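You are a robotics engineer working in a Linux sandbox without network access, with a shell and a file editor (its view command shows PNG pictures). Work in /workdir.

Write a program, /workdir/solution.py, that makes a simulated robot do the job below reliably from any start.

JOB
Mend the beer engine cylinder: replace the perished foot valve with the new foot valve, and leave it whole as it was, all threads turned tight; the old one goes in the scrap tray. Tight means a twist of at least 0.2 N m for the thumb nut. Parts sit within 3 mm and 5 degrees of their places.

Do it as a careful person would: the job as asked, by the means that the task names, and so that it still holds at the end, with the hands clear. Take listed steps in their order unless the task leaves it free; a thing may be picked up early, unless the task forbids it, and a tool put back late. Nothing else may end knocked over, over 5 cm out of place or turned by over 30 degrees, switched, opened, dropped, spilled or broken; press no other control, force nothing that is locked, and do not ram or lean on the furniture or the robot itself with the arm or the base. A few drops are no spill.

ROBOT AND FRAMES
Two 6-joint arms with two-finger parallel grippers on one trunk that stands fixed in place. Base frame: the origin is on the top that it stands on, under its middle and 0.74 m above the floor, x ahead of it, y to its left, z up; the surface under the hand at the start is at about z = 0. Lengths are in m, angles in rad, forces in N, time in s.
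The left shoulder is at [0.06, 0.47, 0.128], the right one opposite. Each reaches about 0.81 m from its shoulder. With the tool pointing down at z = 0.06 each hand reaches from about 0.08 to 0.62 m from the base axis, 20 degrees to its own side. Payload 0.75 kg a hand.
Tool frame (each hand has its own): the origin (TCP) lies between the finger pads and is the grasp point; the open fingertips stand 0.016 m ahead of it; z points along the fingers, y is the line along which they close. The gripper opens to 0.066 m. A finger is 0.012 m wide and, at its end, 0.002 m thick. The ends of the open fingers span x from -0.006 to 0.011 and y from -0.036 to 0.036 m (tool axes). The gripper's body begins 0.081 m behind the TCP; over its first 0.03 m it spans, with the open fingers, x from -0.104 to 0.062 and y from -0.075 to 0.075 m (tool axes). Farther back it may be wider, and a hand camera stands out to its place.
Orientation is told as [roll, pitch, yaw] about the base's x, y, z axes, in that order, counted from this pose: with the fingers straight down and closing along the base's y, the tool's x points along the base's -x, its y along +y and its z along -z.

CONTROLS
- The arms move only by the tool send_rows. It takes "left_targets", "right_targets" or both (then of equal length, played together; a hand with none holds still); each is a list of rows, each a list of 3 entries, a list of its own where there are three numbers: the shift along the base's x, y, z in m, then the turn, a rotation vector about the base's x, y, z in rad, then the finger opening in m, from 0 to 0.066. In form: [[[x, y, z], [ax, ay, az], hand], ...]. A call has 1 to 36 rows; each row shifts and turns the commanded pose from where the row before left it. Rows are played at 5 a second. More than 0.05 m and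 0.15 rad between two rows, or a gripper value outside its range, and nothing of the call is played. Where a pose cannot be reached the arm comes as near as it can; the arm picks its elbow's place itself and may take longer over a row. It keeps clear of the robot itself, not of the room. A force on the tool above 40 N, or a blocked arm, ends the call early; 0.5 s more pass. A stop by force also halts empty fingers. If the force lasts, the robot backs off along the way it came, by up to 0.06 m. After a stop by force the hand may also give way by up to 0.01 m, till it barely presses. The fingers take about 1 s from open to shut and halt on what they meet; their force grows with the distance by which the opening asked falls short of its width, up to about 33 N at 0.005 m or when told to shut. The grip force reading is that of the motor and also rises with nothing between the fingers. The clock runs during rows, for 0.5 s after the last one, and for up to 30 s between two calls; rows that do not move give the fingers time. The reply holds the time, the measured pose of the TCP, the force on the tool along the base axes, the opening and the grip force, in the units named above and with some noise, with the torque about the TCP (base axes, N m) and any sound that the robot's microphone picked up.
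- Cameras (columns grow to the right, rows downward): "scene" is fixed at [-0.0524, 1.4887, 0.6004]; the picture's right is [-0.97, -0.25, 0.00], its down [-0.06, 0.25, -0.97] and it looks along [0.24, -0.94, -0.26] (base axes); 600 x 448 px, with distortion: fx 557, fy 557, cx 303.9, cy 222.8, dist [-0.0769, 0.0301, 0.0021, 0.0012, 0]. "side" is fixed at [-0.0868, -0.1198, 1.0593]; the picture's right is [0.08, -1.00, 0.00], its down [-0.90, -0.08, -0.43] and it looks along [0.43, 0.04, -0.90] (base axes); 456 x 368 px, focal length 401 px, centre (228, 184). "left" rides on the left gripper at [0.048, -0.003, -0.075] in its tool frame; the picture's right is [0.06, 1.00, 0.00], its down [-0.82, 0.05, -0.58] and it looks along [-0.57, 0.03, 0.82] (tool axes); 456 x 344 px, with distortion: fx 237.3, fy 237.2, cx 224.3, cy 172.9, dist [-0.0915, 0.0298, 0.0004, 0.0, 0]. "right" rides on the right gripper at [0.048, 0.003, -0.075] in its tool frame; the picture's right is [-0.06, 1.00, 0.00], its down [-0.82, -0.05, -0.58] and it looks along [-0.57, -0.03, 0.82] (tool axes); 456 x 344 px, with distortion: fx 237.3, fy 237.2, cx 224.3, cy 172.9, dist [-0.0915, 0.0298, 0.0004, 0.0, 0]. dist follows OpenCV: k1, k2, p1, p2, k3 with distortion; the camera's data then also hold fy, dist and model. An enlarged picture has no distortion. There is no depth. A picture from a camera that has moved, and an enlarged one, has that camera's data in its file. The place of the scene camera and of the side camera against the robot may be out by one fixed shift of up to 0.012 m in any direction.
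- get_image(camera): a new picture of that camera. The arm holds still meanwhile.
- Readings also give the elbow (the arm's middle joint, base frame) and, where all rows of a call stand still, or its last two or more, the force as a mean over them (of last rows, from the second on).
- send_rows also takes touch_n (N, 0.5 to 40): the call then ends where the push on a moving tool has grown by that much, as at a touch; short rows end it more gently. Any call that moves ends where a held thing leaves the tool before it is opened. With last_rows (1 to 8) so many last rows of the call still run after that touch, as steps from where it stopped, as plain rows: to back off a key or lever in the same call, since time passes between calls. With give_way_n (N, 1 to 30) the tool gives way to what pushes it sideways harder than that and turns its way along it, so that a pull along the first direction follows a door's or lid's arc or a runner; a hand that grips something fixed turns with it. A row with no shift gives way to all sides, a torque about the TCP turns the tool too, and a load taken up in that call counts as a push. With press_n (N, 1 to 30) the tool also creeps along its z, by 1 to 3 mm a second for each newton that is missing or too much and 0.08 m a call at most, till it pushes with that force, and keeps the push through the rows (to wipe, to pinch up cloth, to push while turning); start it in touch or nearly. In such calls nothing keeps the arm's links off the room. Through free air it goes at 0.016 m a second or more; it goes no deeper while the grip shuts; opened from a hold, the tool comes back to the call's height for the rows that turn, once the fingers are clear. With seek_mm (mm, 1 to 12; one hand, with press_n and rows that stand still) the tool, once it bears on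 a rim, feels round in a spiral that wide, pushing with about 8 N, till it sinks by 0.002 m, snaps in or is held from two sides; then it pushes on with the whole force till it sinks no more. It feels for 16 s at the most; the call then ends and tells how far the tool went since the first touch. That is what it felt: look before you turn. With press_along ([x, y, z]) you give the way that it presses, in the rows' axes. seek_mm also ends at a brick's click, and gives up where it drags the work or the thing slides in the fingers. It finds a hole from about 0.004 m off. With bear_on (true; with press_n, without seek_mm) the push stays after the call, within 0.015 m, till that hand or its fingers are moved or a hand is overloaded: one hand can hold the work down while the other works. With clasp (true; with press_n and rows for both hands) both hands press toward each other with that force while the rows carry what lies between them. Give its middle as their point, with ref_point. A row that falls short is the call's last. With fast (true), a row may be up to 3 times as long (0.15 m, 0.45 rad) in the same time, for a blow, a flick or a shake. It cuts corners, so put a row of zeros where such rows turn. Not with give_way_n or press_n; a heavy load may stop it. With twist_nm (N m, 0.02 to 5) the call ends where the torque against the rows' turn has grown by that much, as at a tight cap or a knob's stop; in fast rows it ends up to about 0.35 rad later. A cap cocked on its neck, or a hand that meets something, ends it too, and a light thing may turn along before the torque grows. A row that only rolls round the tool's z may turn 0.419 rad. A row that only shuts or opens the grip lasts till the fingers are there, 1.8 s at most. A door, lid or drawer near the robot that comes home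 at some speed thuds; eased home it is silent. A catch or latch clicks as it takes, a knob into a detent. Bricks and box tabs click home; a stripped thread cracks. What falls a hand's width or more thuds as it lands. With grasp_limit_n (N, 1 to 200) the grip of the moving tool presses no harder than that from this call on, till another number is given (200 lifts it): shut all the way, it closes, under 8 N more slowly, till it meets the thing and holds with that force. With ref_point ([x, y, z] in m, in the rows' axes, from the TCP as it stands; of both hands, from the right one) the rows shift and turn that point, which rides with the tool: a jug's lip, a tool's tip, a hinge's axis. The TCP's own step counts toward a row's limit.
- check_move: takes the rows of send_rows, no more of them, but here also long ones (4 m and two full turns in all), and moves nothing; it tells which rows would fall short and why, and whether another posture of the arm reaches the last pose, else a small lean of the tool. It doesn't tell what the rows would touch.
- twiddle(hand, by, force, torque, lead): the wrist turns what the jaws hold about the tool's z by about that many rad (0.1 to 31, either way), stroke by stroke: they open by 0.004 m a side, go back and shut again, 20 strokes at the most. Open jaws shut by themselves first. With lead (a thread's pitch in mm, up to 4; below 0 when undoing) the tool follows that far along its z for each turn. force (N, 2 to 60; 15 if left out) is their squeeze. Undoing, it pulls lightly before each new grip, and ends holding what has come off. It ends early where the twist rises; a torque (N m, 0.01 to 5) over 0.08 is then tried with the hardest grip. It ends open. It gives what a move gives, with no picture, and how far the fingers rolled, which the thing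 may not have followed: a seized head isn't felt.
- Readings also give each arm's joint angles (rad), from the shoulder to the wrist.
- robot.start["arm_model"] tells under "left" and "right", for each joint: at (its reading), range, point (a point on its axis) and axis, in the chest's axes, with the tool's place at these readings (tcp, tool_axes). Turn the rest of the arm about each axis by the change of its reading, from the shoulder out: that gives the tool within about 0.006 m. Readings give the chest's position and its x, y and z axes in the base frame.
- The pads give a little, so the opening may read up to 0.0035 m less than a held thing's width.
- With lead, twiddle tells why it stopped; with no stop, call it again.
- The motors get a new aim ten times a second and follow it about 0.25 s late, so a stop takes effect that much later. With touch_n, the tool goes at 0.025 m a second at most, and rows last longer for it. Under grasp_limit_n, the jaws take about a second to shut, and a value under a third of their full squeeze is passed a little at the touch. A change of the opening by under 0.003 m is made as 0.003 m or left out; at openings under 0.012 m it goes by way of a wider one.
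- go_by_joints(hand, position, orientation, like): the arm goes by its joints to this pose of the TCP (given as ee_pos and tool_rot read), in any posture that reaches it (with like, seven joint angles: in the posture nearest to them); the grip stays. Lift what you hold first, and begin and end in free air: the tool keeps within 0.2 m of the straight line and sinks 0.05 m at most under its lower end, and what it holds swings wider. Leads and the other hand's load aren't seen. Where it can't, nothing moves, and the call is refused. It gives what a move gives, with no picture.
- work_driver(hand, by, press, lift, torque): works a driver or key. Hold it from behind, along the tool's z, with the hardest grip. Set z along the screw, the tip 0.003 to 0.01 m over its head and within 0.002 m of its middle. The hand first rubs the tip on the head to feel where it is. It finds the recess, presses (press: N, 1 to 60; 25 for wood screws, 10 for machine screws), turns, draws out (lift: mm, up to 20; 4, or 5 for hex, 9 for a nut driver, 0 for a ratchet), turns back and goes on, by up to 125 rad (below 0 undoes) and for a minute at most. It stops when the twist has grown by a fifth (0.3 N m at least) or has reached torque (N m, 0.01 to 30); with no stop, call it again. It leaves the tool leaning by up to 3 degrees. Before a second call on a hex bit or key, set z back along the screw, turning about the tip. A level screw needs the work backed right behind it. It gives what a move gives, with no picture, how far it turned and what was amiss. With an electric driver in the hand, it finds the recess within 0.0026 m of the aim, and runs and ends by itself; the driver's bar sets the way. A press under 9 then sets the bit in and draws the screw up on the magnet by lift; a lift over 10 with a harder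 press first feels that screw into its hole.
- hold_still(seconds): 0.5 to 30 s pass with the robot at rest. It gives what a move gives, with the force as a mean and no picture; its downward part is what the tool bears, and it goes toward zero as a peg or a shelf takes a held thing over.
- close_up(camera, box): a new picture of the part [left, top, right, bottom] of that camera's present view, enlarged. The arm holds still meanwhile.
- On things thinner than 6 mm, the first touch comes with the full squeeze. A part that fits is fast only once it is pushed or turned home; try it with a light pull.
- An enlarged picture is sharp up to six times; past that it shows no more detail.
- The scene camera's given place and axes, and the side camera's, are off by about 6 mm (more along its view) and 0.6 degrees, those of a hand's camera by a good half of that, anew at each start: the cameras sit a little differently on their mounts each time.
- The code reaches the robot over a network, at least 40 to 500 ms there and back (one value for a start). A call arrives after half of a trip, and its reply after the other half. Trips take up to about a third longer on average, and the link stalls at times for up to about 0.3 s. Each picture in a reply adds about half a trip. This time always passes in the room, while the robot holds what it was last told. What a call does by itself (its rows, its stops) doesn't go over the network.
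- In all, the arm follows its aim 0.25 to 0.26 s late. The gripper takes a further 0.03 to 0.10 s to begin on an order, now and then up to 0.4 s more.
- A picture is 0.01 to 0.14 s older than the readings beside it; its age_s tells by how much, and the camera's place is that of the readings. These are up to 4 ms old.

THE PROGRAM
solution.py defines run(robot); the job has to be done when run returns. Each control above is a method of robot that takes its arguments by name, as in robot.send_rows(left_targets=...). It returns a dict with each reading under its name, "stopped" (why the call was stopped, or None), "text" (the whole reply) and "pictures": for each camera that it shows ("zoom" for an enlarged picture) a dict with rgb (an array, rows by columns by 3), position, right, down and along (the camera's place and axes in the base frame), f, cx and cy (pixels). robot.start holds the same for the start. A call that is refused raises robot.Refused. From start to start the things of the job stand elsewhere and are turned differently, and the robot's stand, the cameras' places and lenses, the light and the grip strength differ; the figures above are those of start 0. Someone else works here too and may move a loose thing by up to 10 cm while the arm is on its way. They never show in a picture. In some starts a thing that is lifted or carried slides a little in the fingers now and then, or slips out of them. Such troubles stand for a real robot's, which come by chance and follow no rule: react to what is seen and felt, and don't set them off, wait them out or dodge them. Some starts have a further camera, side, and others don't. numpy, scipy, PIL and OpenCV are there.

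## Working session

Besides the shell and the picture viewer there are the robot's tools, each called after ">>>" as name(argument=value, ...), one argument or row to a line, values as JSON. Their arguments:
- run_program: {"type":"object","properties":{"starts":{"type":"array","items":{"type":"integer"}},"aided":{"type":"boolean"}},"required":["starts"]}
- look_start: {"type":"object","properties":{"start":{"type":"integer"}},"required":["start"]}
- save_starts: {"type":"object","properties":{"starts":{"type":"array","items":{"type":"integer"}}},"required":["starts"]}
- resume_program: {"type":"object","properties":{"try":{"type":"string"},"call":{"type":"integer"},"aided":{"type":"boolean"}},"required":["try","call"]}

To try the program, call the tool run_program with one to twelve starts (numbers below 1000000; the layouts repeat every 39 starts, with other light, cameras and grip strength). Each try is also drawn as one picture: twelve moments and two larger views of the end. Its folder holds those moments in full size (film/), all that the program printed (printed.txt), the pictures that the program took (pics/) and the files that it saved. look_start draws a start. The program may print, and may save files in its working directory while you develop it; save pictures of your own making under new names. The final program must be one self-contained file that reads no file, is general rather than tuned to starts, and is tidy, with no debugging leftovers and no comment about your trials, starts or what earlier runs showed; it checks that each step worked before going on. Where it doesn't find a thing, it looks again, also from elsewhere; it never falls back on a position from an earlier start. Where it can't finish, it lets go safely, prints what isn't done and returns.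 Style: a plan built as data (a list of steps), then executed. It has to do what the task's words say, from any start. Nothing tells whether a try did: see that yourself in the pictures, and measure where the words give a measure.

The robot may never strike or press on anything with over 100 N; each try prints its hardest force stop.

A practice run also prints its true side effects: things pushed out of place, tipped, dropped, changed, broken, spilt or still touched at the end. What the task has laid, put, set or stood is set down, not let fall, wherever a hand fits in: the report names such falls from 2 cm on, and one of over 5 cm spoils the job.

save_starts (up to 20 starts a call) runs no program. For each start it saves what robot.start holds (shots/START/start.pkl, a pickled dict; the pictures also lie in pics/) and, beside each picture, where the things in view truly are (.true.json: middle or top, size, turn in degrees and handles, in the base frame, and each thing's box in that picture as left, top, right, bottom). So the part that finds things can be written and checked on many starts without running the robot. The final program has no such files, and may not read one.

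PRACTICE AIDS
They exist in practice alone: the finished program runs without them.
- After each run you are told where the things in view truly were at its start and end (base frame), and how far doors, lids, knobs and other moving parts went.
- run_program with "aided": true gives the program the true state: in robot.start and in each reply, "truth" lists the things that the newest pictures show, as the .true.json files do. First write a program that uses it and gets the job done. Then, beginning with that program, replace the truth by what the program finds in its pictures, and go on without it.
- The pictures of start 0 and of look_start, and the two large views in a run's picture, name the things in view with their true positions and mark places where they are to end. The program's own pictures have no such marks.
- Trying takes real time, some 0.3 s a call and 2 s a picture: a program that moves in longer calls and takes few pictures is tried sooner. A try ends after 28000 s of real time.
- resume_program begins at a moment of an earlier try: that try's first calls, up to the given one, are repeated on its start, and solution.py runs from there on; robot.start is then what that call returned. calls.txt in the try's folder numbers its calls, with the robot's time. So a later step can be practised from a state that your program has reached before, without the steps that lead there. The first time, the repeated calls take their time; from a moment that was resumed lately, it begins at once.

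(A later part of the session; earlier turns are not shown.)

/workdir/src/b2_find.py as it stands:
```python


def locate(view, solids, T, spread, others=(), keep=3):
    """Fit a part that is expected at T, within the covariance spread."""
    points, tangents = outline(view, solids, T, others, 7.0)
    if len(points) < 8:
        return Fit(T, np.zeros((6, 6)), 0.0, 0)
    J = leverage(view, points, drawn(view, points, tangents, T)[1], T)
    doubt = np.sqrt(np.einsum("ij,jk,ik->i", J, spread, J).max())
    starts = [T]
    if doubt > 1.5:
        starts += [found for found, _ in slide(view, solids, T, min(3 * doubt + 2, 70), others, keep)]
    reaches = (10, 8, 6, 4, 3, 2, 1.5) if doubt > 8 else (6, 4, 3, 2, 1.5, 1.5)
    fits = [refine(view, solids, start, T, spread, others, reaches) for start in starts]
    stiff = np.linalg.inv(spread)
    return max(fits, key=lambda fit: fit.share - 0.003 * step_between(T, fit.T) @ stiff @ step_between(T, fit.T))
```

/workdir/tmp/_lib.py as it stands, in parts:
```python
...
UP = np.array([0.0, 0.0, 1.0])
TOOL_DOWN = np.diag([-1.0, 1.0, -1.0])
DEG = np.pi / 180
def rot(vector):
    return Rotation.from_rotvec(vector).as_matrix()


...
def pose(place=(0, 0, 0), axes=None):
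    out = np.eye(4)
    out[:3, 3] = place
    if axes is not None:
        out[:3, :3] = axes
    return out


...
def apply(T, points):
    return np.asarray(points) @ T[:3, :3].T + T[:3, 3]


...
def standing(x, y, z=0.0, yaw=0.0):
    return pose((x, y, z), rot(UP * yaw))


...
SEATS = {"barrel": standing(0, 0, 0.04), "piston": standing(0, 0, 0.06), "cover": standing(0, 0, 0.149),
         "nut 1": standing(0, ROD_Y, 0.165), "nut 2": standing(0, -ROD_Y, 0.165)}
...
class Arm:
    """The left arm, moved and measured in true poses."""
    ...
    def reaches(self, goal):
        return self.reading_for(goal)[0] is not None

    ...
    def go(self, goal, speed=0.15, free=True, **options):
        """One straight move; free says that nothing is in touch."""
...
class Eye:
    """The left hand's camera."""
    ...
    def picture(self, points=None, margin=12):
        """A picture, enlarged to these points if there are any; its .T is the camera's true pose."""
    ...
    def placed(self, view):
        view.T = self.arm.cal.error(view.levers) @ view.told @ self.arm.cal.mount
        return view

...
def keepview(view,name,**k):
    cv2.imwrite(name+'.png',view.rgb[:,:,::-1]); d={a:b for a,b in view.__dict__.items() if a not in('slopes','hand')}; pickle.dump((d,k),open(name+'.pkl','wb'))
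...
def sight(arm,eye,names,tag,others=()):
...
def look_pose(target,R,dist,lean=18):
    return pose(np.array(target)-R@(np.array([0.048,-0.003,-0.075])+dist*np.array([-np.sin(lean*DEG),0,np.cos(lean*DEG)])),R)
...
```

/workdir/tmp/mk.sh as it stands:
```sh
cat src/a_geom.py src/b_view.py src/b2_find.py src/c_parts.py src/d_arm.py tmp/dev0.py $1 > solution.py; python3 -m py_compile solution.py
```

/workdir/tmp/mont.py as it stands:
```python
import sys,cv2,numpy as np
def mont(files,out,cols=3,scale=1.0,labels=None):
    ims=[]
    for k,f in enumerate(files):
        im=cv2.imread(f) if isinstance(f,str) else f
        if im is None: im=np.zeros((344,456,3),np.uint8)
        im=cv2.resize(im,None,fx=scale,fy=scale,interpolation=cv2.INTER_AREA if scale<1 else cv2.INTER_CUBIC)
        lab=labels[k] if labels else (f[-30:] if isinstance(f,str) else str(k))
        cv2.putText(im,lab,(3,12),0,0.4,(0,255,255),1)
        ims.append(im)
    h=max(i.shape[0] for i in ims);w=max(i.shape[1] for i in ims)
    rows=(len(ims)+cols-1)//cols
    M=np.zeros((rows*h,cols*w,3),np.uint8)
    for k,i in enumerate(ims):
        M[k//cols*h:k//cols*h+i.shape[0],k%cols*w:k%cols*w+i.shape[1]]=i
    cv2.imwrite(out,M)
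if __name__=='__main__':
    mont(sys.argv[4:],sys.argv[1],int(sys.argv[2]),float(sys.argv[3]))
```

View /workdir/tmp/m.png

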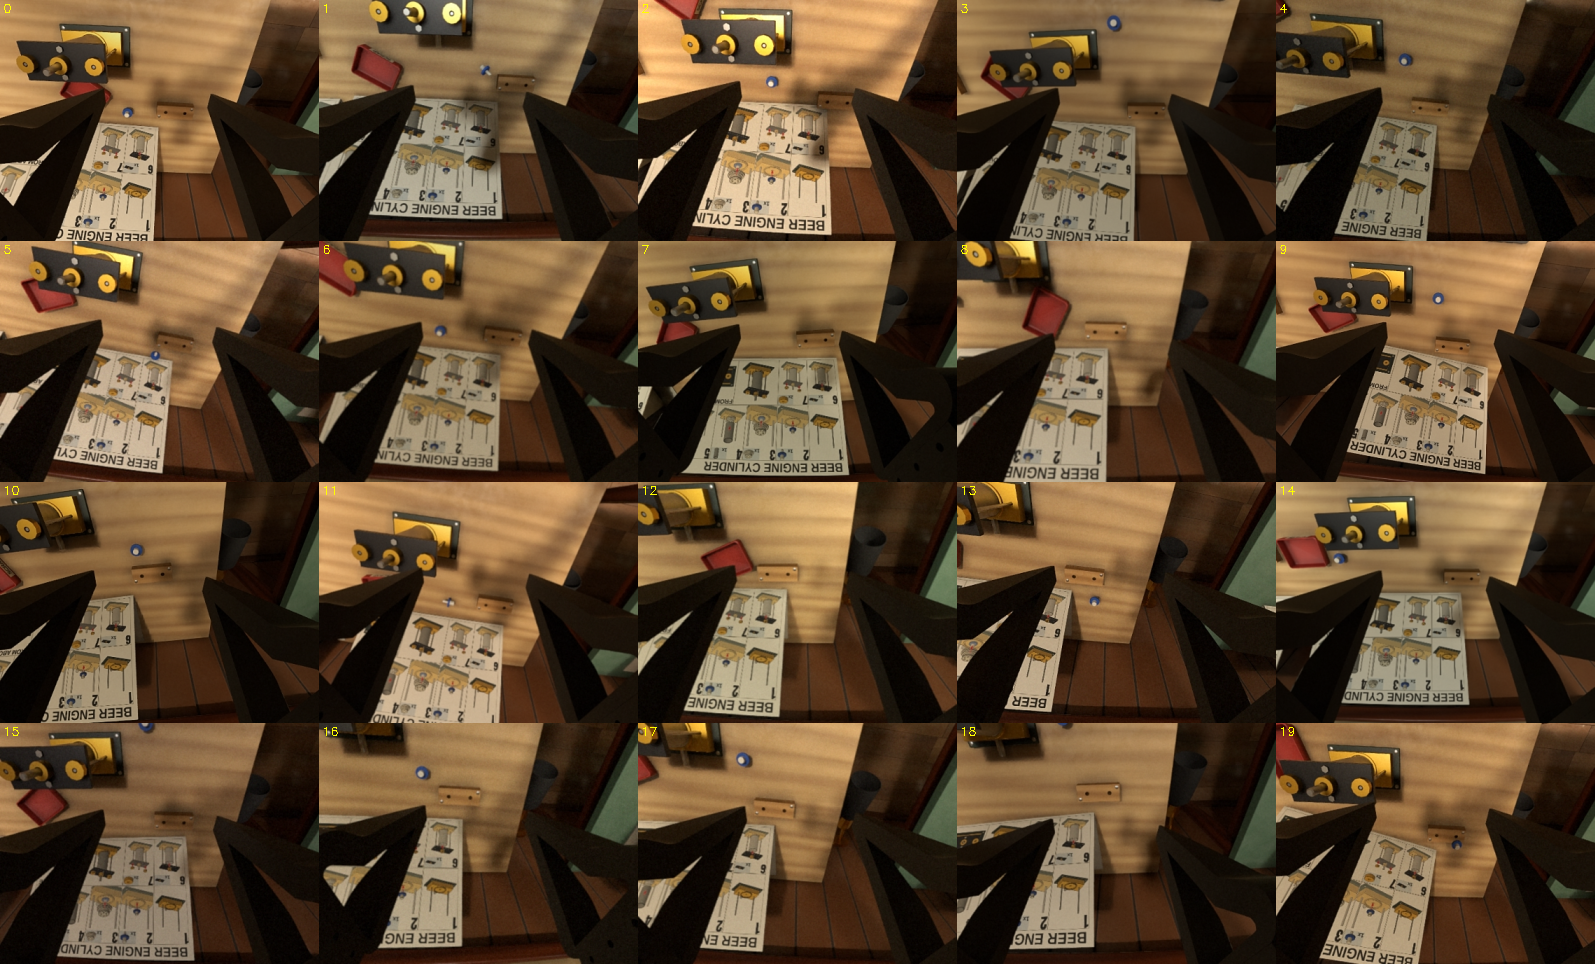

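```bash
cd /workdir; grep -l twiddle tmp/e*.py; for f in e7 e8 e9; do echo "== $f"; cat tmp/$f.py; done; ls runs
```

```text
tmp/e5.py
== e7
def run(robot):
    arm,eye=begin(robot); names=list(SEATS)
    arm.go(at(arm,0,0.05,0.25,-90)); arm.grip(0.034); sight(arm,eye,names,'n0')
    arm.settle(at(arm,0,0.05,0.205,-90)); show(arm,'over'); sight(arm,eye,names,'n1')
    arm.roll(arm.q[5]+2.7); show(arm,'wound'); log(arm.q, arm.chain.axes[5])
    y=dg(tool_angles(inv(arm.cal.base)@arm.tool)[0])
    for i in range(12):
        y=dg(tool_angles(inv(arm.cal.base)@arm.tool)[0])
        arm.settle(at(arm,0,0.05,0.185+0.00086*i,y),0.0007,speed=0.05); show(arm,f'{i} at')
        arm.grip(0.0); show(arm,'shut'); z0=arm.tool[2,3]
        try: arm.roll(-5.4,(0,0,0.001))
        except Exception as e: log('ERR',e); break
        show(arm,'turned'); log(arm.q)
        arm.rows([np.r_[0,0,0.004,0,0,0]]*2); show(arm,'pulled')
        truth(peek(arm,f'p{i}',half=0.05),arm.W,('nut',))
        if arm.tool[2,3]-z0>0.005: log('OFF'); break
        arm.rows([np.r_[0,0,-0.006,0,0,0]]); show(arm,'eased')
        arm.grip(0.034); show(arm,"open"); arm.roll(arm.q[5]+2.7)
    save_state(arm,eye,'B')
== e8
def run(robot):
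    arm,eye,_=load_state(robot,'/workdir/runs/011_start3/B.state'); log(arm.reply['text'])
    arm.go(pose((0,0,0.04))@arm.tool); arm.grip(0.034)
    crude_take(arm,at(arm,0,0.05,0.19,-90),0.034,0.06,'nut1'); keepview(eye.picture(),'h_nut',mount=eye.mount)
    crude_put(arm,(0.40,0.27),0.19-0.171,-45,0.04,'nut1')
    arm.go(at(arm,0,-0.05,0.25,-90)); arm.grip(0.034); sight(arm,eye,[n for n in SEATS if n!='nut 1'],'n2')
    arm.settle(at(arm,0,-0.05,0.205,-90)); show(arm,'over'); arm.roll(arm.q[5]+2.8); show(arm,'wound')
    for i in range(7):
        arm.settle(at(arm,0,-0.05,0.185+0.00089*i,yawnow(arm)),0.001,speed=0.05,height=0.002); show(arm,f'{i} at')
        arm.grip(0.0); arm.roll(-5.6,(0,0,0.001)); show(arm,'turned')
        if i<6: arm.grip(0.034); arm.roll(arm.q[5]+2.8); show(arm,'back')
    arm.go(pose((0,0,0.05))@arm.tool,0.05); show(arm,'lifted')
    crude_put(arm,(0.44,0.22),0.19-0.171,-45,0.04,'nut2'); truth(peek(arm,'p0',half=0.15),arm.W)
    save_state(arm,eye,'C')
    crude_take(arm,at(arm,0,0,0.172,-90),OPEN,0.085,'cover'); keepview(eye.picture(),'h_cover',mount=eye.mount); truth(peek(arm,'p1',half=0.06),arm.W,('cover','piston'))
    crude_put(arm,(0.19,0.03),0.172-0.149,-90,OPEN,'cover')
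    save_state(arm,eye,'D')
    crude_take(arm,at(arm,0,0,0.208,-90),0.03,0.135,'piston'); keepview(eye.picture(),'h_piston',mount=eye.mount); truth(peek(arm,'p2',apply(arm.tool,(0,0,0.13)),half=0.04),arm.W,('barrel','piston'))
    crude_put(arm,(0.13,0.2),0.208-0.06,-90,0.04,'piston')
    save_state(arm,eye,'E')
    crude_take(arm,at(arm,0,0,0.152,-90),OPEN,0.155,'barrel'); keepview(eye.picture(),'h_barrel',mount=eye.mount); truth(peek(arm,'p3',apply(arm.cal.base,(0,0,0.05)),half=0.04),arm.W)
    crude_put(arm,(0.3,0.42),0.152-0.04,-45,OPEN,'barrel')
    save_state(arm,eye,'F')
== e9
def run(robot):
    arm,eye,_=load_state(robot,'/workdir/runs/012_start3/C.state'); arm.aim=-UP
    arm.go(pose((0,0,0.04))@arm.tool); arm.grip(0.034)
    arm.go(at(arm,0,0.05,0.25,-90)); arm.take_aim(at(arm,0,0.05,0.24,-90)); show(arm,'aimed'); extra(arm); log(arm.aim,arm.read[:3,2],arm.q)
    for a in (1.5,-3,3): arm.roll(a); log(arm.q)
    arm.roll(arm.q[5]+2.8)
    arm.settle(at(arm,0,0.05,0.191,yawnow(arm)),0.001,speed=0.05,height=0.002); show(arm,'at')
    arm.grip(0.0); arm.roll(-5.6,(0,0,0.008)); show(arm,'turned')
    arm.go(pose((0,0,0.05))@arm.tool,0.05); show(arm,'lifted'); keepview(eye.picture(),'h_nut',mount=eye.mount)
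    assert arm.opening>0.02
    crude_put(arm,(0.40,0.27),0.191-0.171+0.002,-45,0.04,'nut1')
    save_state(arm,eye,'C')
    crude_take(arm,at(arm,0,0,0.172,-90),OPEN,0.085,'cover'); keepview(eye.picture(),'h_cover',mount=eye.mount); truth(peek(arm,'p1',half=0.06),arm.W,('cover','piston'))
    assert arm.opening>0.05
    crude_put(arm,(0.19,0.03),0.172-0.149,-90,OPEN,'cover')
    save_state(arm,eye,'D')
    crude_take(arm,at(arm,0,0,0.208,-90),0.03,0.135,'piston'); keepview(eye.picture(),'h_piston',mount=eye.mount); truth(peek(arm,'p2',apply(arm.tool,(0,0,0.13)),half=0.04),arm.W,('barrel','piston'))
    assert arm.opening>0.005
    crude_put(arm,(0.13,0.2),0.208-0.06,-90,0.04,'piston')
    save_state(arm,eye,'E')
    crude_take(arm,at(arm,0,0,0.152,-90),OPEN,0.155,'barrel'); keepview(eye.picture(),'h_barrel',mount=eye.mount); truth(peek(arm,'p3',apply(arm.cal.base,(0,0,0.05)),half=0.04),arm.W)
    assert arm.opening>0.05
    crude_put(arm,(0.3,0.42),0.152-0.04,-45,OPEN,'barrel')
    save_state(arm,eye,'F')
003_start0
004_start0
005_start0
005_start24
005_start3
006_start0
007_start0
007_start23
008_start3
009_start23
010_start3
011_start3
012_start3
013_start3
014_start3
015_start3
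016_start3
017_start3
018_start3
```

```bash
cd /workdir; cat tmp/e5.py; grep -rl -i "twiddle\|rolled" runs/*/log.txt runs/*/printed.txt runs/*/calls.txt 2>/dev/null; grep -i -B1 -A3 "rolled\|twid" runs/009_start23/log.txt runs/008_start3/log.txt 2>/dev/null| cut -c1-330 | head -50; echo; sed -n 1,200p runs/012_start3/log.txt | cut -c1-150 | sed -n 8,34p
```

```text
def run(robot):
    arm,eye=begin(robot); names=list(SEATS)
    arm.go(at(arm,0,0.05,0.25,-90)); arm.grip(0.036); sight(arm,eye,names,'n0')
    for z in (0.215,0.2,0.183):
        G=at(arm,0,0.05,z,-90)
        for i in range(5):
            arm.go(G,0.05); show(arm,f'z{z}')
            if np.linalg.norm(arm.miss(G))<0.0004: break
        log('play',mm(arm.play))
        if z==0.2: sight(arm,eye,names,'n1')
    sight(arm,eye,names,'n2'); show(arm); peek(arm,'p0',half=0.05)
    save_state(arm,eye,'A')
    arm.grip(0.0); show(arm,'shut'); peek(arm,'p1',half=0.05); sight(arm,eye,names,'n3')
    for i in range(3):
        arm.call('twiddle',hand='left',by=-6.28,force=40,lead=-1.0); show(arm,'tw'); extra(arm); truth(peek(arm,f'p{i+2}',half=0.05),arm.W)
runs/008_start3/log.txt
runs/008_start3/calls.txt
runs/008_start3/log.txt-tw t=114 p=[  2.6  50.7 186.6] yaw=-5.0 lean=[-1.5  0. ] F=[-0.4, 2.6, 3.2] Tq=[-0.2, 0.0, -0.02] o=65.3 gf=0.1 st=None
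runs/008_start3/log.txt:   TEXT: fingers rolled: -4.643 | strokes: 4
runs/008_start3/log.txt-      foot valve [-57.  117.6  17. ] [0.028, 0.028, 0.034] yaw 22.0 tilt 0
runs/008_start3/log.txt-      steel barrel [ 0. -0. 98.] [0.056, 0.056, 0.115] yaw -83.0 tilt 0
runs/008_start3/log.txt-      piston [ -0.1  -1.  136. ] [0.049, 0.049, 0.152] yaw -71.0 tilt 1
--
runs/008_start3/log.txt-tw t=153 p=[  2.1  50.4 186.3] yaw=-7.5 lean=[-1.4 -0.5] F=[0.2, -0.5, -0.9] Tq=[0.01, 0.01, 0.02] o=38.3 gf=0.2 st=None
runs/008_start3/log.txt:   TEXT: fingers rolled: -6.283 | strokes: 4
runs/008_start3/log.txt-      foot valve [-57.  117.6  17. ] [0.028, 0.028, 0.034] yaw 22.0 tilt 0
runs/008_start3/log.txt-      steel barrel [ 0. -0. 98.] [0.056, 0.056, 0.115] yaw -83.0 tilt 0
runs/008_start3/log.txt-      piston [  1.   -0.1 136. ] [0.049, 0.049, 0.152] yaw -71.0 tilt 0
--
runs/008_start3/log.txt-tw t=192 p=[  0.7  50.6 187.2] yaw=-10.2 lean=[-1.5 -0.6] F=[0.0, 0.5, 0.1] Tq=[-0.02, 0.0, 0.0] o=37.8 gf=0.0 st=None
runs/008_start3/log.txt:   TEXT: fingers rolled: -6.283 | strokes: 4
runs/008_start3/log.txt-      foot valve [-57.  117.6  17. ] [0.028, 0.028, 0.034] yaw 22.0 tilt 0
runs/008_start3/log.txt-      steel barrel [ 0. -0. 98.] [0.056, 0.056, 0.115] yaw -83.0 tilt 0
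runs/008_start3/log.txt-      piston [  1.   -0.1 136. ] [0.049, 0.049, 0.152] yaw -71.0 tilt 0

left_joint angles: [0.812, -0.068, 0.0, 1.756, -0.126, 1.545, -0.361]
left_elbow: [0.087, 0.4419, 0.4311]
right_ee_pos: [0.3002, -0.4716, 0.3239]
right_tool_rot: [-0.002, 0.018, -0.01]
right_ft_force: [0.6, 0.2, 0.2]
right_wrist_torque: [0.01, 0.04, 0.04]
right_opening: 0.066
right_grasp_force: 0.0
right_joint angles: [-0.005, -0.333, 0.0, 1.59, -0.002, 1.902, 0.003]
right_elbow: [0.018, -0.4701, 0.4308]
left joints allow a turn about the tool's z of: [2.618, -3.316]
chest position: [-0.0001, -0.0001, 0.1281]
chest axes: [[1.0, 0.0, 0.0], [0.0, 1.0, 0.0], [0.0, 0.0, 1.0]]
nut1 at t=199 p=[  0.4  50.  190.1] yaw=-90.2 lean=[ 0.4 -0.3] F=[1.5, -0.7, 0.8] Tq=[0.03, 0.02, 0.06] o=34.1 gf=0.1 st=None
shut t=200 p=[ -0.1  49.9 190.1] yaw=-90.3 lean=[ 0.4 -0.1] F=[1.2, 0.7, 1.8] Tq=[-0.03, 0.0, 0.09] o=22.7 gf=33.5 st=None
  pull t=202 p=[ -0.1  49.8 190.1] yaw=-90.5 lean=[ 0.5 -0.2] F=[0.7, -1.3, -7.8] Tq=[-0.17, -0.23, 0.06] o=22.7 gf=32.8 st=None
    mean [ 0.91 -1.27 -6.8 ]
  pull t=203 p=[ -0.1  49.8 190.1] yaw=-90.5 lean=[1.1 0.3] F=[2.6, -1.1, -16.1] Tq=[-0.2, -0.23, -0.04] o=22.7 gf=32.4 st=None
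    mean [  2.56  -1.53 -16.08]
  pull t=205 p=[ -0.2  49.5 190.6] yaw=-90.5 lean=[1.6 0.7] F=[5.2, -2.7, -24.2] Tq=[-0.15, -0.29, -0.03] o=22.7 gf=33.1 st=None
    mean [  4.51  -3.12 -24.34]
lifted t=206 p=[ -0.3  49.4 238.7] yaw=-90.7 lean=[ 0.1 -0.1] F=[0.6, -0.2, -2.0] Tq=[-0.03, -0.04, 0.09] o=0.0 gf=25.7 st=stopped in row 4 (left hand
    mean [ 0.    0.13 -0.48]
nut1 down t=213 p=[115.1  83.7  16.9] yaw=-49.8 lean=[ 0.1 -0.1] F=[-3.9, 2.4, 7.3] Tq=[0.06, 0.09, 0.06] o=0.0 gf=25.8 st=None
let go t=214 p=[124.9  92.5  17.3] yaw=-48.9 lean=[-0.  -0.9] F=[2.5, 3.9, 4.5] Tq=[0.01, 0.04, 0.01] o=39.4 gf=0.0 st=None
n2 sight share 0.77 136 tool surprise [-0.2 -0.5 -0.6] [-0.  -0.   0.1]
over t=225 p=[ -0.1 -50.  207.4] yaw=-89.7 lean=[-0.6 -0.4] F=[-1.0, 2.0, 0.7] Tq=[-0.03, 0.01, -0.08] o=34.1 gf=0.0 st=None
```

```bash
cd /workdir; cat tmp/e10.py tmp/e12.py | cut -c1-260; python3 - <<'EOF'
import pickle
s=pickle.load(open('shots/0/start.pkl','rb'))
print(s.keys()); m=s['arm_model']['left']
for k,v in m.items(): print(k,v)
EOF
```

```text
def lg(arm,z): return at(arm,0,0,z-0.016,-49)@pose(axes=rot((0,-4.5*DEG,0)))@pose((-0.002,0,-0.016))
def run(robot):
    arm,eye,_=load_state(robot,'/workdir/runs/013_start3/F.state'); B=arm.cal.base
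    arm.go(at(arm,0,0.1,0.28,-50)); arm.go(at(arm,0,0,0.28,-45)); arm.grip(0.054)
    arm.settle(lg(arm,0.21),0.001); sight(arm,eye,[],'c0')
    keepview(eye.picture(apply(B,[(x,y,z) for x in(-.035,.035) for y in (-.035,.035) for z in (.034,.06)]),3),'cage0',base=B)
    for z in (0.11,): arm.settle(lg(arm,z),0.001,speed=0.06); show(arm)
    keepview(eye.picture(apply(B,[(x,y,z) for x in(-.035,.035) for y in (-.035,.035) for z in (.034,.06)]),3),'cage1',base=B)
    arm.settle(lg(arm,0.066),0.0007,speed=0.02); show(arm); peek(arm,'p0',apply(B,(0,0,0.12)),0.09); peek(arm,'p0s',apply(B,(0,0,0.15)),0.09,'side')
    arm.grip(0); show(arm); arm.go(lg(arm,0.10),0.04); keepview(eye.picture(),'h_cage',mount=eye.mount); peek(arm,'p1',apply(B,(0,0,0.06)),0.04)
    arm.go(lg(arm,0.25),0.06); show(arm)
    crude_put(arm,(0.40,0.14),0.066-0.034+0.003,-45,0.055,'cage'); save_state(arm,eye,'G')
    arm.go(at(arm,0.1,0,0.28,-45)); arm.go(at(arm,0,0,0.28,-45)); arm.grip(0.03)
    arm.settle(lg(arm,0.21),0.001); arm.settle(lg(arm,0.09),0.001,speed=0.06)
    keepview(eye.picture(apply(B,[(x,y,z) for x in(-.035,.035) for y in (-.035,.035) for z in (.034,.05)]),3),'old1',base=B); peek(arm,'p2',apply(B,(0,0,0.045)),0.03)
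    arm.settle(lg(arm,0.058),0.0007,speed=0.02); arm.grip(0); show(arm); arm.go(lg(arm,0.10),0.04); show(arm)
    keepview(eye.picture(),'h_old',mount=eye.mount); peek(arm,'p3',apply(B,(0,0,0.055)),0.035)
    keepview(eye.picture(apply(B,[(x,y,z) for x in(-.035,.035) for y in (-.035,.035) for z in (.034,.09)]),3),'old2',base=B)
    arm.go(lg(arm,0.25),0.06); show(arm)
    crude_put(arm,(0.372,0.024),0.058-0.018+0.004+0.003,-45,0.04,'old'); save_state(arm,eye,'H')
    arm.grip(OPEN); t={}
    for x in peek(arm,'p4',half=0.3)['truth']:
        if 'centre' in x: t.setdefault(x['name'],x['centre'])
    log(t)
    shoot(arm,eye,apply(B,(0,0,0.034)),0.04,-45,0,0.30,'hole0',0.01)
    shoot(arm,eye,apply(B,(0,0,0.09)),0.06,-20,-15,0.30,'rods0',0.09)
    shoot(arm,eye,apply(B,(0,0.05,0.172)),0.01,-45,-10,0.16,'rodtop')
    shoot(arm,eye,(0.226,0.297,0.017),0.018,-20,-15,0.22,'new0')
    shoot(arm,eye,(0.401,0.282,0.007),0.015,-45,-20,0.16,'nut0')
    shoot(arm,eye,(0.40,0.147,0.013),0.03,30,-10,0.2,'cage2',0.015)
    shoot(arm,eye,(0.297,0.429,0.058),0.03,-10,-10,0.25,'barrel0',0.06)
    shoot(arm,eye,(0.132,0.206,0.076),0.027,-60,-10,0.28,'piston0',0.076)
    shoot(arm,eye,(0.195,0.038,0.016),0.06,-90,0,0.22,'cover0',0.016)
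    a=arm.tool; a[2,3]=0.28; arm.go(a); save_state(arm,eye,'I')
def run(robot):
    arm,eye,_=load_state(robot,'/workdir/runs/016_start3/G.state'); B=arm.cal.base; arm.reply=robot.start; arm.asked=0.0
    data=[]; cmd=[None]; rows0=arm.rows
    def rows(steps,**k):
        q0=arm.q; st=rows0(steps,**k)
        if cmd[0] is not None:
            for s in steps: cmd[0]=pose(cmd[0][:3,3]+s[:3],rot(s[3:])@cmd[0][:3,:3])
            data.append((q0,arm.q,cmd[0],arm.read,np.array(steps),st))
        return st
    arm.rows=rows
    G=pose((0.3,0.2,0.25),arm.tool[:3,:3]); cmd[0]=arm.reading_for(G)[0]; arm.take_aim(G); data.append((arm.q,arm.q,cmd[0],arm.read,np.zeros((1,6)),None))
    arm.rows([np.zeros(6)]*2)
    arm.go(pose((0.36,0.05,0.19),arm.tool[:3,:3])); arm.go(pose((0.372,0.024,0.07),arm.tool[:3,:3])); arm.go(pose((0.372,0.024,0.045),arm.tool[:3,:3]),0.03); show(arm); arm.grip(0.03); arm.go(pose((0.36,0.05,0.19),arm.tool[:3,:3])); arm.go(pose((0.3,0.12,0.26)
    arm.grip(OPEN)
    shoot(arm,eye,apply(B,(0,0,0.034)),0.04,-45,0,0.30,'hole0',0.01)
    shoot(arm,eye,apply(B,(0,0,0.09)),0.06,-20,-15,0.30,'rods0',0.09)
    shoot(arm,eye,apply(B,(0,0.05,0.172)),0.01,-45,-15,0.17,'rodtop')
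    shoot(arm,eye,(0.226,0.297,0.017),0.018,-20,-15,0.22,'new0')
    shoot(arm,eye,(0.401,0.282,0.007),0.015,45,-10,0.22,'nut0')
    shoot(arm,eye,(0.403,0.153,0.013),0.03,-30,-10,0.28,'cage2',0.015)
    shoot(arm,eye,(0.297,0.429,0.058),0.03,-10,-10,0.25,'barrel0',0.06)
    shoot(arm,eye,(0.132,0.206,0.076),0.027,-60,-10,0.28,'piston0',0.076)
    shoot(arm,eye,(0.195,0.038,0.016),0.06,-90,0,0.26,'cover0',0.016)
    for n,c,h in [('new',(0.226,0.297,0.017),0.03),('nut',(0.401,0.282,0.007),0.03),('cage',(0.403,0.153,0.013),0.03),('piston',(0.132,0.206,0.076),0.09),('cover',(0.195,0.038,0.016),0.05)]: peek(arm,'p_'+n,np.array(c),h)
    rng=np.random.default_rng(0)
    for k in range(45):
        a=rng.uniform(-1.3,0.1); r=rng.uniform(0.15,0.45); G=pose((0.06+r*np.cos(a),0.47+r*np.sin(a),rng.uniform(0.24,0.3)),tool_axes(rng.uniform(-2,0.5),rng.normal(size=2)*0.05))
        if arm.reaches(G): arm.go(G,0.24)
    arm.go(pose((0.3,0.3,0.27),tool_axes(-0.8))); del arm.rows
    pickle.dump(data,open('cmd.pkl','wb')); save_state(arm,eye,'I')
dict_keys(['stopped', 'text', 'time', 'left_ee_pos', 'left_tool_rot', 'left_ft_force', 'left_wrist_torque', 'left_opening', 'left_grasp_force', 'left_joint angles', 'left_elbow', 'right_ee_pos', 'right_tool_rot', 'right_ft_force', 'right_wrist_torque', 'right_opening', 'right_grasp_force', 'right_joint angles', 'right_elbow', 'chest position', 'chest axes', 'pictures', 'arm_model'])
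at [0.63163, -0.16284, 0.00017, 1.39783, -0.0007, 1.9251, 0.62971]
range [[-3.05433, 3.05433], [-1.81514, 1.22173], [0.0, 0.0], [0.03491, 3.10669], [-3.05433, 3.05433], [-1.8326, 2.19911], [-3.05433, 3.05433]]
point [[0.06, 0.47, -0.048], [0.06, 0.47, 0.0], [0.06, 0.47, 0.0], [0.0682, 0.464, 0.3057], [0.2206, 0.3525, 0.3716], [0.2968, 0.2968, 0.4046], [0.2952, 0.298, 0.2998]]
axis [[0.0, 0.0, -1.0], [0.5905, 0.8071, 0.0], [0.0, 0.0, 0.0], [0.5905, 0.8071, 0.0], [-0.762, 0.5575, -0.3295], [0.5903, 0.8072, 0.0006], [0.0146, -0.0114, 0.9998]]
slides [False, False, False, False, False, False, False]
tcp [0.2939, 0.299, 0.2049]
tool_axes [[-0.9999, 0.0009, 0.0138], [0.0011, 0.9999, 0.0114], [-0.0138, 0.0114, -0.9998]]
```

```bash
cd /workdir; cat > tmp/s1.py <<'EOF'
def run(robot):
    arm=Arm(robot); eye=Eye(arm); cal=arm.cal; T0=robot.start['truth']; views=[]
    for heading in (-55,):
        h=heading*DEG
        G=pose((0.06+0.22*np.cos(h),0.47+0.22*np.sin(h),0.33),rot(UP*h)@rot((0,-10*DEG,0))@TOOL_DOWN); arm.go(G); views.append(eye.picture())
    t={t['name']:t for t in T0 if 'centre' in t}['top cover']
    cal.guess=standing(*t['centre'][:2],0,(t['yaw']+90)*DEG); arm.W=cal.guess.copy()
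    names=list(SEATS); c=apply(cal.base,(0,0,0.05))
    for k,(yaw,pitch,d) in enumerate([(-55,-5,0.35),(15,-12,0.34),(-50,-24,0.33),(-125,-10,0.34)]):
        G=look_pose(c,rot(UP*yaw*DEG)@rot((0,pitch*DEG,0))@TOOL_DOWN,d)
        if not arm.reaches(G): print('no reach',k); continue
        arm.go(G); sight(arm,eye,names,f's{k}'); views.append(eye.picture())
    for heading,r in ((-5,0.24),(-90,0.27)):
        h=heading*DEG
        G=pose((0.06+r*np.cos(h),0.47+r*np.sin(h),0.33),rot(UP*h)@rot((0,-0*DEG,0))@TOOL_DOWN); arm.go(G); views.append(eye.picture())
    for k,v in enumerate(views): keepview(eye.placed(v),f'w{k}',base=cal.base,mount=eye.mount,W=arm.W,truth=T0,opening=arm.opening)
EOF
sh tmp/mk.sh tmp/s1.py
```

```text
(no output)
```

>>> run_program(
  starts=[1,5,11,18,19,21],
  aided=true,
)

```text
start 1: the program ran to its end; ended at 22 s after 18 calls; force stops 0; side effects: none; picture: runs/019_start1/film.png
truly, at the start (base frame, m): foot valve middle [0.344, 0.364, 0.014], turned 38.0 degrees; valve cage middle [0.225, 0.242, 0.047], turned -88.0 degrees; steel barrel middle [0.225, 0.242, 0.097], turned -88.0 degrees; piston middle [0.225, 0.242, 0.136], turned -88.0 degrees; top cover middle [0.225, 0.242, 0.165], turned -88.0 degrees; thumb nut middle [0.223, 0.292, 0.172], turned -88.0 degrees; thumb nut middle [0.227, 0.192, 0.172], turned -88.0 degrees; scrap tray top [0.36, 0.081, 0.004], turned -119.0 degrees; tasting glass middle [0.307, -0.561, 0.035], turned 92.0 degrees; tasting glass middle [0.219, -0.564, 0.035], turned 92.0 degrees; tasting glass middle [0.395, -0.557, 0.035], turned 92.0 degrees; red miniature middle [0.398, -0.642, 0.053], turned -88.0 degrees; blue miniature middle [0.4, -0.708, 0.053], turned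 -88.0 degrees; leaflet middle [0.537, 0.202, 0.133], turned -88.0 degrees; leaflet middle [0.565, -0.264, 0.133], turned -88.0 degrees; green miniature middle [0.403, -0.774, 0.053], turned -88.0 degrees
truly, at the end (base frame, m): foot valve middle [0.344, 0.364, 0.014], turned 38.0 degrees; valve cage middle [0.225, 0.242, 0.047], turned -88.0 degrees; steel barrel middle [0.225, 0.242, 0.097], turned -88.0 degrees; piston middle [0.225, 0.242, 0.136], turned -88.0 degrees; top cover middle [0.225, 0.242, 0.165], turned -88.0 degrees; thumb nut middle [0.223, 0.292, 0.172], turned -88.0 degrees; thumb nut middle [0.227, 0.192, 0.172], turned -88.0 degrees; scrap tray top [0.36, 0.081, 0.004], turned -119.0 degrees; tasting glass middle [0.307, -0.561, 0.035], turned 92.0 degrees; tasting glass middle [0.219, -0.564, 0.035], turned 92.0 degrees; tasting glass middle [0.395, -0.557, 0.035], turned 92.0 degrees; red miniature middle [0.398, -0.642, 0.053], turned -88.0 degrees; blue miniature middle [0.4, -0.708, 0.053], turned -88.0 degrees; leaflet middle [0.565, -0.264, 0.133], turned -88.0 degrees; green miniature middle [0.403, -0.774, 0.053], turned -88.0 degrees; valve spindle middle [0.317, -0.155, 0.043], turned 92.0 degrees

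start 5: the program ran to its end; ended at 30 s after 18 calls; force stops 0; side effects: none; picture: runs/019_start5/film.png
truly, at the start (base frame, m): foot valve middle [0.518, 0.295, 0.014], turned 65.0 degrees; steel barrel middle [0.295, 0.164, 0.097], turned -96.0 degrees; piston middle [0.295, 0.164, 0.136], turned -96.0 degrees; top cover middle [0.295, 0.164, 0.165], turned -96.0 degrees; thumb nut middle [0.3, 0.214, 0.172], turned -96.0 degrees; thumb nut middle [0.29, 0.115, 0.172], turned -96.0 degrees; scrap tray top [0.358, 0.018, 0.004], turned -74.0 degrees; leaflet middle [0.555, -0.387, 0.133], turned -96.0 degrees; tasting glass middle [0.343, -0.651, 0.035], turned 84.0 degrees; tasting glass middle [0.255, -0.641, 0.035], turned 84.0 degrees; valve spindle middle [0.326, -0.241, 0.043], turned 84.0 degrees; coil spring middle [0.268, -0.235, 0.037], turned 84.0 degrees; red miniature middle [0.332, -0.735, 0.053], turned -96.0 degrees; tasting glass middle [0.168, -0.632, 0.035], turned 84.0 degrees; measure badge middle [0.332, -0.186, 0.022], turned -96.0 degrees; sealing ring middle [0.275, -0.177, 0.033], turned 84.0 degrees
truly, at the end (base frame, m): foot valve middle [0.518, 0.295, 0.014], turned 65.0 degrees; valve cage middle [0.295, 0.164, 0.047], turned -96.0 degrees; steel barrel middle [0.295, 0.164, 0.097], turned -96.0 degrees; piston middle [0.295, 0.164, 0.136], turned -96.0 degrees; top cover middle [0.295, 0.164, 0.165], turned -96.0 degrees; thumb nut middle [0.3, 0.214, 0.172], turned -96.0 degrees; thumb nut middle [0.29, 0.115, 0.172], turned -96.0 degrees; scrap tray top [0.358, 0.018, 0.004], turned -74.0 degrees; leaflet middle [0.555, -0.387, 0.133], turned -96.0 degrees; tasting glass middle [0.343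, -0.651, 0.035], turned 84.0 degrees; tasting glass middle [0.255, -0.641, 0.035], turned 84.0 degrees; valve spindle middle [0.326, -0.241, 0.043], turned 84.0 degrees; coil spring middle [0.268, -0.235, 0.037], turned 84.0 degrees; red miniature middle [0.332, -0.735, 0.053], turned -96.0 degrees; tasting glass middle [0.168, -0.632, 0.035], turned 84.0 degrees; measure badge middle [0.332, -0.186, 0.022], turned -96.0 degrees

start 11: the program ran to its end; ended at 22 s after 18 calls; force stops 0; side effects: none; picture: runs/019_start11/film.png
truly, at the start (base frame, m): foot valve middle [0.481, 0.232, 0.014], turned 168.0 degrees; valve cage middle [0.305, 0.184, 0.047], turned -97.0 degrees; steel barrel middle [0.305, 0.184, 0.097], turned -97.0 degrees; piston middle [0.305, 0.184, 0.136], turned -97.0 degrees; top cover middle [0.305, 0.184, 0.165], turned -97.0 degrees; thumb nut middle [0.31, 0.234, 0.172], turned -97.0 degrees; thumb nut middle [0.299, 0.134, 0.172], turned -97.0 degrees; scrap tray top [0.447, 0.054, 0.004], turned -88.0 degrees; leaflet middle [0.56, -0.37, 0.133], turned -97.0 degrees; tasting glass middle [0.345, -0.631, 0.035], turned 83.0 degrees; tasting glass middle [0.258, -0.621, 0.035], turned 83.0 degrees; valve spindle middle [0.332, -0.222, 0.043], turned 83.0 degrees; tasting glass middle [0.171, -0.611, 0.035], turned 83.0 degrees; coil spring middle [0.275, -0.215, 0.037], turned 83.0 degrees; measure badge middle [0.339, -0.166, 0.022], turned -97.0 degrees; sealing ring middle [0.281, -0.158, 0.033], turned 83.0 degrees
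truly, at the end (base frame, m): foot valve middle [0.481, 0.232, 0.014], turned 168.0 degrees; valve cage middle [0.305, 0.184, 0.047], turned -97.0 degrees; steel barrel middle [0.305, 0.184, 0.097], turned -97.0 degrees; piston middle [0.305, 0.184, 0.136], turned -97.0 degrees; top cover middle [0.305, 0.184, 0.165], turned -97.0 degrees; thumb nut middle [0.31, 0.234, 0.172], turned -97.0 degrees; thumb nut middle [0.299, 0.134, 0.172], turned -97.0 degrees; scrap tray top [0.447, 0.054, 0.004], turned -88.0 degrees; leaflet middle [0.56, -0.37, 0.133], turned -97.0 degrees; tasting glass middle [0.345, -0.631, 0.035], turned 83.0 degrees; tasting glass middle [0.258, -0.621, 0.035], turned 83.0 degrees; red miniature middle [0.334, -0.716, 0.053], turned -97.0 degrees; valve spindle middle [0.332, -0.222, 0.043], turned 83.0 degrees; tasting glass middle [0.171, -0.611, 0.035], turned 83.0 degrees; coil spring middle [0.275, -0.215, 0.037], turned 83.0 degrees; blue miniature middle [0.327, -0.781, 0.053], turned -97.0 degrees

start 18: the program ran to its end; ended at 21 s after 18 calls; force stops 0; side effects: none; picture: runs/019_start18/film.png
truly, at the start (base frame, m): foot valve middle [0.212, 0.326, 0.017], turned -70.0 degrees; valve cage middle [0.221, 0.187, 0.047], turned -85.0 degrees; steel barrel middle [0.221, 0.187, 0.097], turned -85.0 degrees; piston middle [0.221, 0.187, 0.136], turned -85.0 degrees; top cover middle [0.221, 0.187, 0.165], turned -85.0 degrees; thumb nut middle [0.217, 0.237, 0.172], turned -85.0 degrees; thumb nut middle [0.225, 0.138, 0.172], turned -85.0 degrees; scrap tray top [0.313, -0.046, 0.004], turned -95.0 degrees; tasting glass middle [0.335, -0.611, 0.035], turned 95.0 degrees; tasting glass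 middle [0.247, -0.618, 0.035], turned 95.0 degrees; tasting glass middle [0.422, -0.604, 0.035], turned 95.0 degrees; red miniature middle [0.428, -0.689, 0.053], turned -85.0 degrees; valve spindle middle [0.328, -0.205, 0.043], turned 95.0 degrees; coil spring middle [0.271, -0.21, 0.037], turned 95.0 degrees; leaflet middle [0.581, -0.305, 0.133], turned -85.0 degrees; leaflet middle [0.538, 0.194, 0.133], turned -82.0 degrees
truly, at the end (base frame, m): foot valve middle [0.212, 0.326, 0.017], turned -70.0 degrees; valve cage middle [0.221, 0.187, 0.047], turned -85.0 degrees; steel barrel middle [0.221, 0.187, 0.097], turned -85.0 degrees; piston middle [0.221, 0.187, 0.136], turned -85.0 degrees; top cover middle [0.221, 0.187, 0.165], turned -85.0 degrees; thumb nut middle [0.217, 0.237, 0.172], turned -85.0 degrees; thumb nut middle [0.225, 0.138, 0.172], turned -85.0 degrees; scrap tray top [0.313, -0.046, 0.004], turned -95.0 degrees; tasting glass middle [0.335, -0.611, 0.035], turned 95.0 degrees; tasting glass middle [0.247, -0.618, 0.035], turned 95.0 degrees; tasting glass middle [0.422, -0.604, 0.035], turned 95.0 degrees; red miniature middle [0.428, -0.689, 0.053], turned -85.0 degrees; valve spindle middle [0.328, -0.205, 0.043], turned 95.0 degrees; coil spring middle [0.271, -0.21, 0.037], turned 95.0 degrees; leaflet middle [0.581, -0.305, 0.133], turned -85.0 degrees; blue miniature middle [0.434, -0.754, 0.053], turned -85.0 degrees

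start 19: the program ran to its end; ended at 22 s after 18 calls; force stops 0; side effects: none; picture: runs/019_start19/film.png
truly, at the start (base frame, m): foot valve middle [0.514, 0.365, 0.025], turned 24.0 degrees; valve cage middle [0.322, 0.144, 0.047], turned -93.0 degrees; steel barrel middle [0.322, 0.144, 0.097], turned -93.0 degrees; piston middle [0.322, 0.144, 0.136], turned -93.0 degrees; top cover middle [0.322, 0.144, 0.165], turned -93.0 degrees; thumb nut middle [0.325, 0.194, 0.172], turned -93.0 degrees; thumb nut middle [0.32, 0.094, 0.172], turned -93.0 degrees; scrap tray top [0.296, -0.021, 0.004], turned 10.0 degrees; coil spring middle [0.318, -0.257, 0.037], turned 87.0 degrees; tasting glass middle [0.327, -0.663, 0.035], turned 87.0 degrees; valve spindle middle [0.376, -0.26, 0.043], turned 87.0 degrees; tasting glass middle [0.239, -0.658, 0.035], turned 87.0 degrees; tasting glass middle [0.415, -0.667, 0.035], turned 87.0 degrees; leaflet middle [0.612, -0.393, 0.133], turned -93.0 degrees; sealing ring middle [0.321, -0.199, 0.033], turned 87.0 degrees; measure badge middle [0.379, -0.204, 0.022], turned -93.0 degrees
truly, at the end (base frame, m): foot valve middle [0.514, 0.365, 0.025], turned 24.0 degrees; valve cage middle [0.322, 0.144, 0.047], turned -93.0 degrees; steel barrel middle [0.322, 0.144, 0.097], turned -93.0 degrees; piston middle [0.322, 0.144, 0.136], turned -93.0 degrees; top cover middle [0.322, 0.144, 0.165], turned -93.0 degrees; thumb nut middle [0.325, 0.194, 0.172], turned -93.0 degrees; thumb nut middle [0.32, 0.094, 0.172], turned -93.0 degrees; scrap tray top [0.296, -0.021, 0.004], turned 10.0 degrees; coil spring middle [0.318, -0.257, 0.037], turned 87.0 degrees; tasting glass middle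 [0.327, -0.663, 0.035], turned 87.0 degrees; valve spindle middle [0.376, -0.26, 0.043], turned 87.0 degrees; tasting glass middle [0.239, -0.658, 0.035], turned 87.0 degrees; tasting glass middle [0.415, -0.667, 0.035], turned 87.0 degrees; leaflet middle [0.612, -0.393, 0.133], turned -93.0 degrees; sealing ring middle [0.321, -0.199, 0.033], turned 87.0 degrees; measure badge middle [0.379, -0.204, 0.022], turned -93.0 degrees

start 21: the program ran to its end; ended at 26 s after 18 calls; force stops 0; side effects: none; picture: runs/019_start21/film.png
truly, at the start (base frame, m): foot valve middle [0.439, 0.235, 0.014], turned 172.0 degrees; valve cage middle [0.285, 0.164, 0.047], turned -93.0 degrees; steel barrel middle [0.285, 0.164, 0.097], turned -93.0 degrees; piston middle [0.285, 0.164, 0.136], turned -93.0 degrees; top cover middle [0.285, 0.164, 0.165], turned -93.0 degrees; thumb nut middle [0.288, 0.214, 0.172], turned -93.0 degrees; thumb nut middle [0.282, 0.114, 0.172], turned -93.0 degrees; scrap tray top [0.348, 0.017, 0.004], turned 59.0 degrees; tasting glass middle [0.288, -0.643, 0.035], turned 87.0 degrees; tasting glass middle [0.376, -0.648, 0.035], turned 87.0 degrees; tasting glass middle [0.2, -0.638, 0.035], turned 87.0 degrees; valve spindle middle [0.337, -0.24, 0.043], turned 87.0 degrees; leaflet middle [0.574, -0.373, 0.133], turned -93.0 degrees; coil spring middle [0.279, -0.237, 0.037], turned 87.0 degrees; red miniature middle [0.37, -0.733, 0.053], turned -93.0 degrees; sealing ring middle [0.283, -0.179, 0.033], turned 87.0 degrees
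truly, at the end (base frame, m): foot valve middle [0.439, 0.235, 0.014], turned 172.0 degrees; valve cage middle [0.285, 0.164, 0.047], turned -93.0 degrees; steel barrel middle [0.285, 0.164, 0.097], turned -93.0 degrees; piston middle [0.285, 0.164, 0.136], turned -93.0 degrees; top cover middle [0.285, 0.164, 0.165], turned -93.0 degrees; thumb nut middle [0.288, 0.214, 0.172], turned -93.0 degrees; thumb nut middle [0.282, 0.114, 0.172], turned -93.0 degrees; scrap tray top [0.348, 0.017, 0.004], turned 59.0 degrees; tasting glass middle [0.288, -0.643, 0.035], turned 87.0 degrees; tasting glass middle [0.376, -0.648, 0.035], turned 87.0 degrees; tasting glass middle [0.2, -0.638, 0.035], turned 87.0 degrees; valve spindle middle [0.337, -0.24, 0.043], turned 87.0 degrees; leaflet middle [0.574, -0.373, 0.133], turned -93.0 degrees; coil spring middle [0.279, -0.237, 0.037], turned 87.0 degrees; red miniature middle [0.37, -0.733, 0.053], turned -93.0 degrees; sealing ring middle [0.283, -0.179, 0.033], turned 87.0 degrees
```

```bash
cd /workdir; python3 tmp/mont.py tmp/m.png 4 0.8 runs/019_start5/w{0,1,2,3,4,5,6}.png runs/019_start19/w{0,2,4,5,6}.png; grep -h sight runs/019_start{5,19}/log.txt
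```

```text
s0 sight share 0.74 497 tool surprise [-5.1 -3.6 -3. ] [ 1.9 -2.1 -1.9]
s1 sight share 0.73 551 tool surprise [-4.1  2.8 -1.3] [ 0.7 -0.4 -0.2]
s2 sight share 0.74 572 tool surprise [-0.4  0.  -2.4] [ 0.1 -0.1  0. ]
s3 sight share 0.68 532 tool surprise [-1.6  0.8  1.9] [ 0.3 -0.  -0.1]
s0 sight share 0.74 497 tool surprise [-0.4  6.4 -0.6] [1.2 1.4 1.9]
s1 sight share 0.76 551 tool surprise [-7.1  1.3 -0.4] [-0.6 -0.5 -0.1]
s2 sight share 0.76 555 tool surprise [-1.3 -0.5 -1.9] [ 0.  -0.2  0.2]
s3 sight share 0.71 532 tool surprise [-0.2  1.2  0.2] [ 0. -0. -0.]
```

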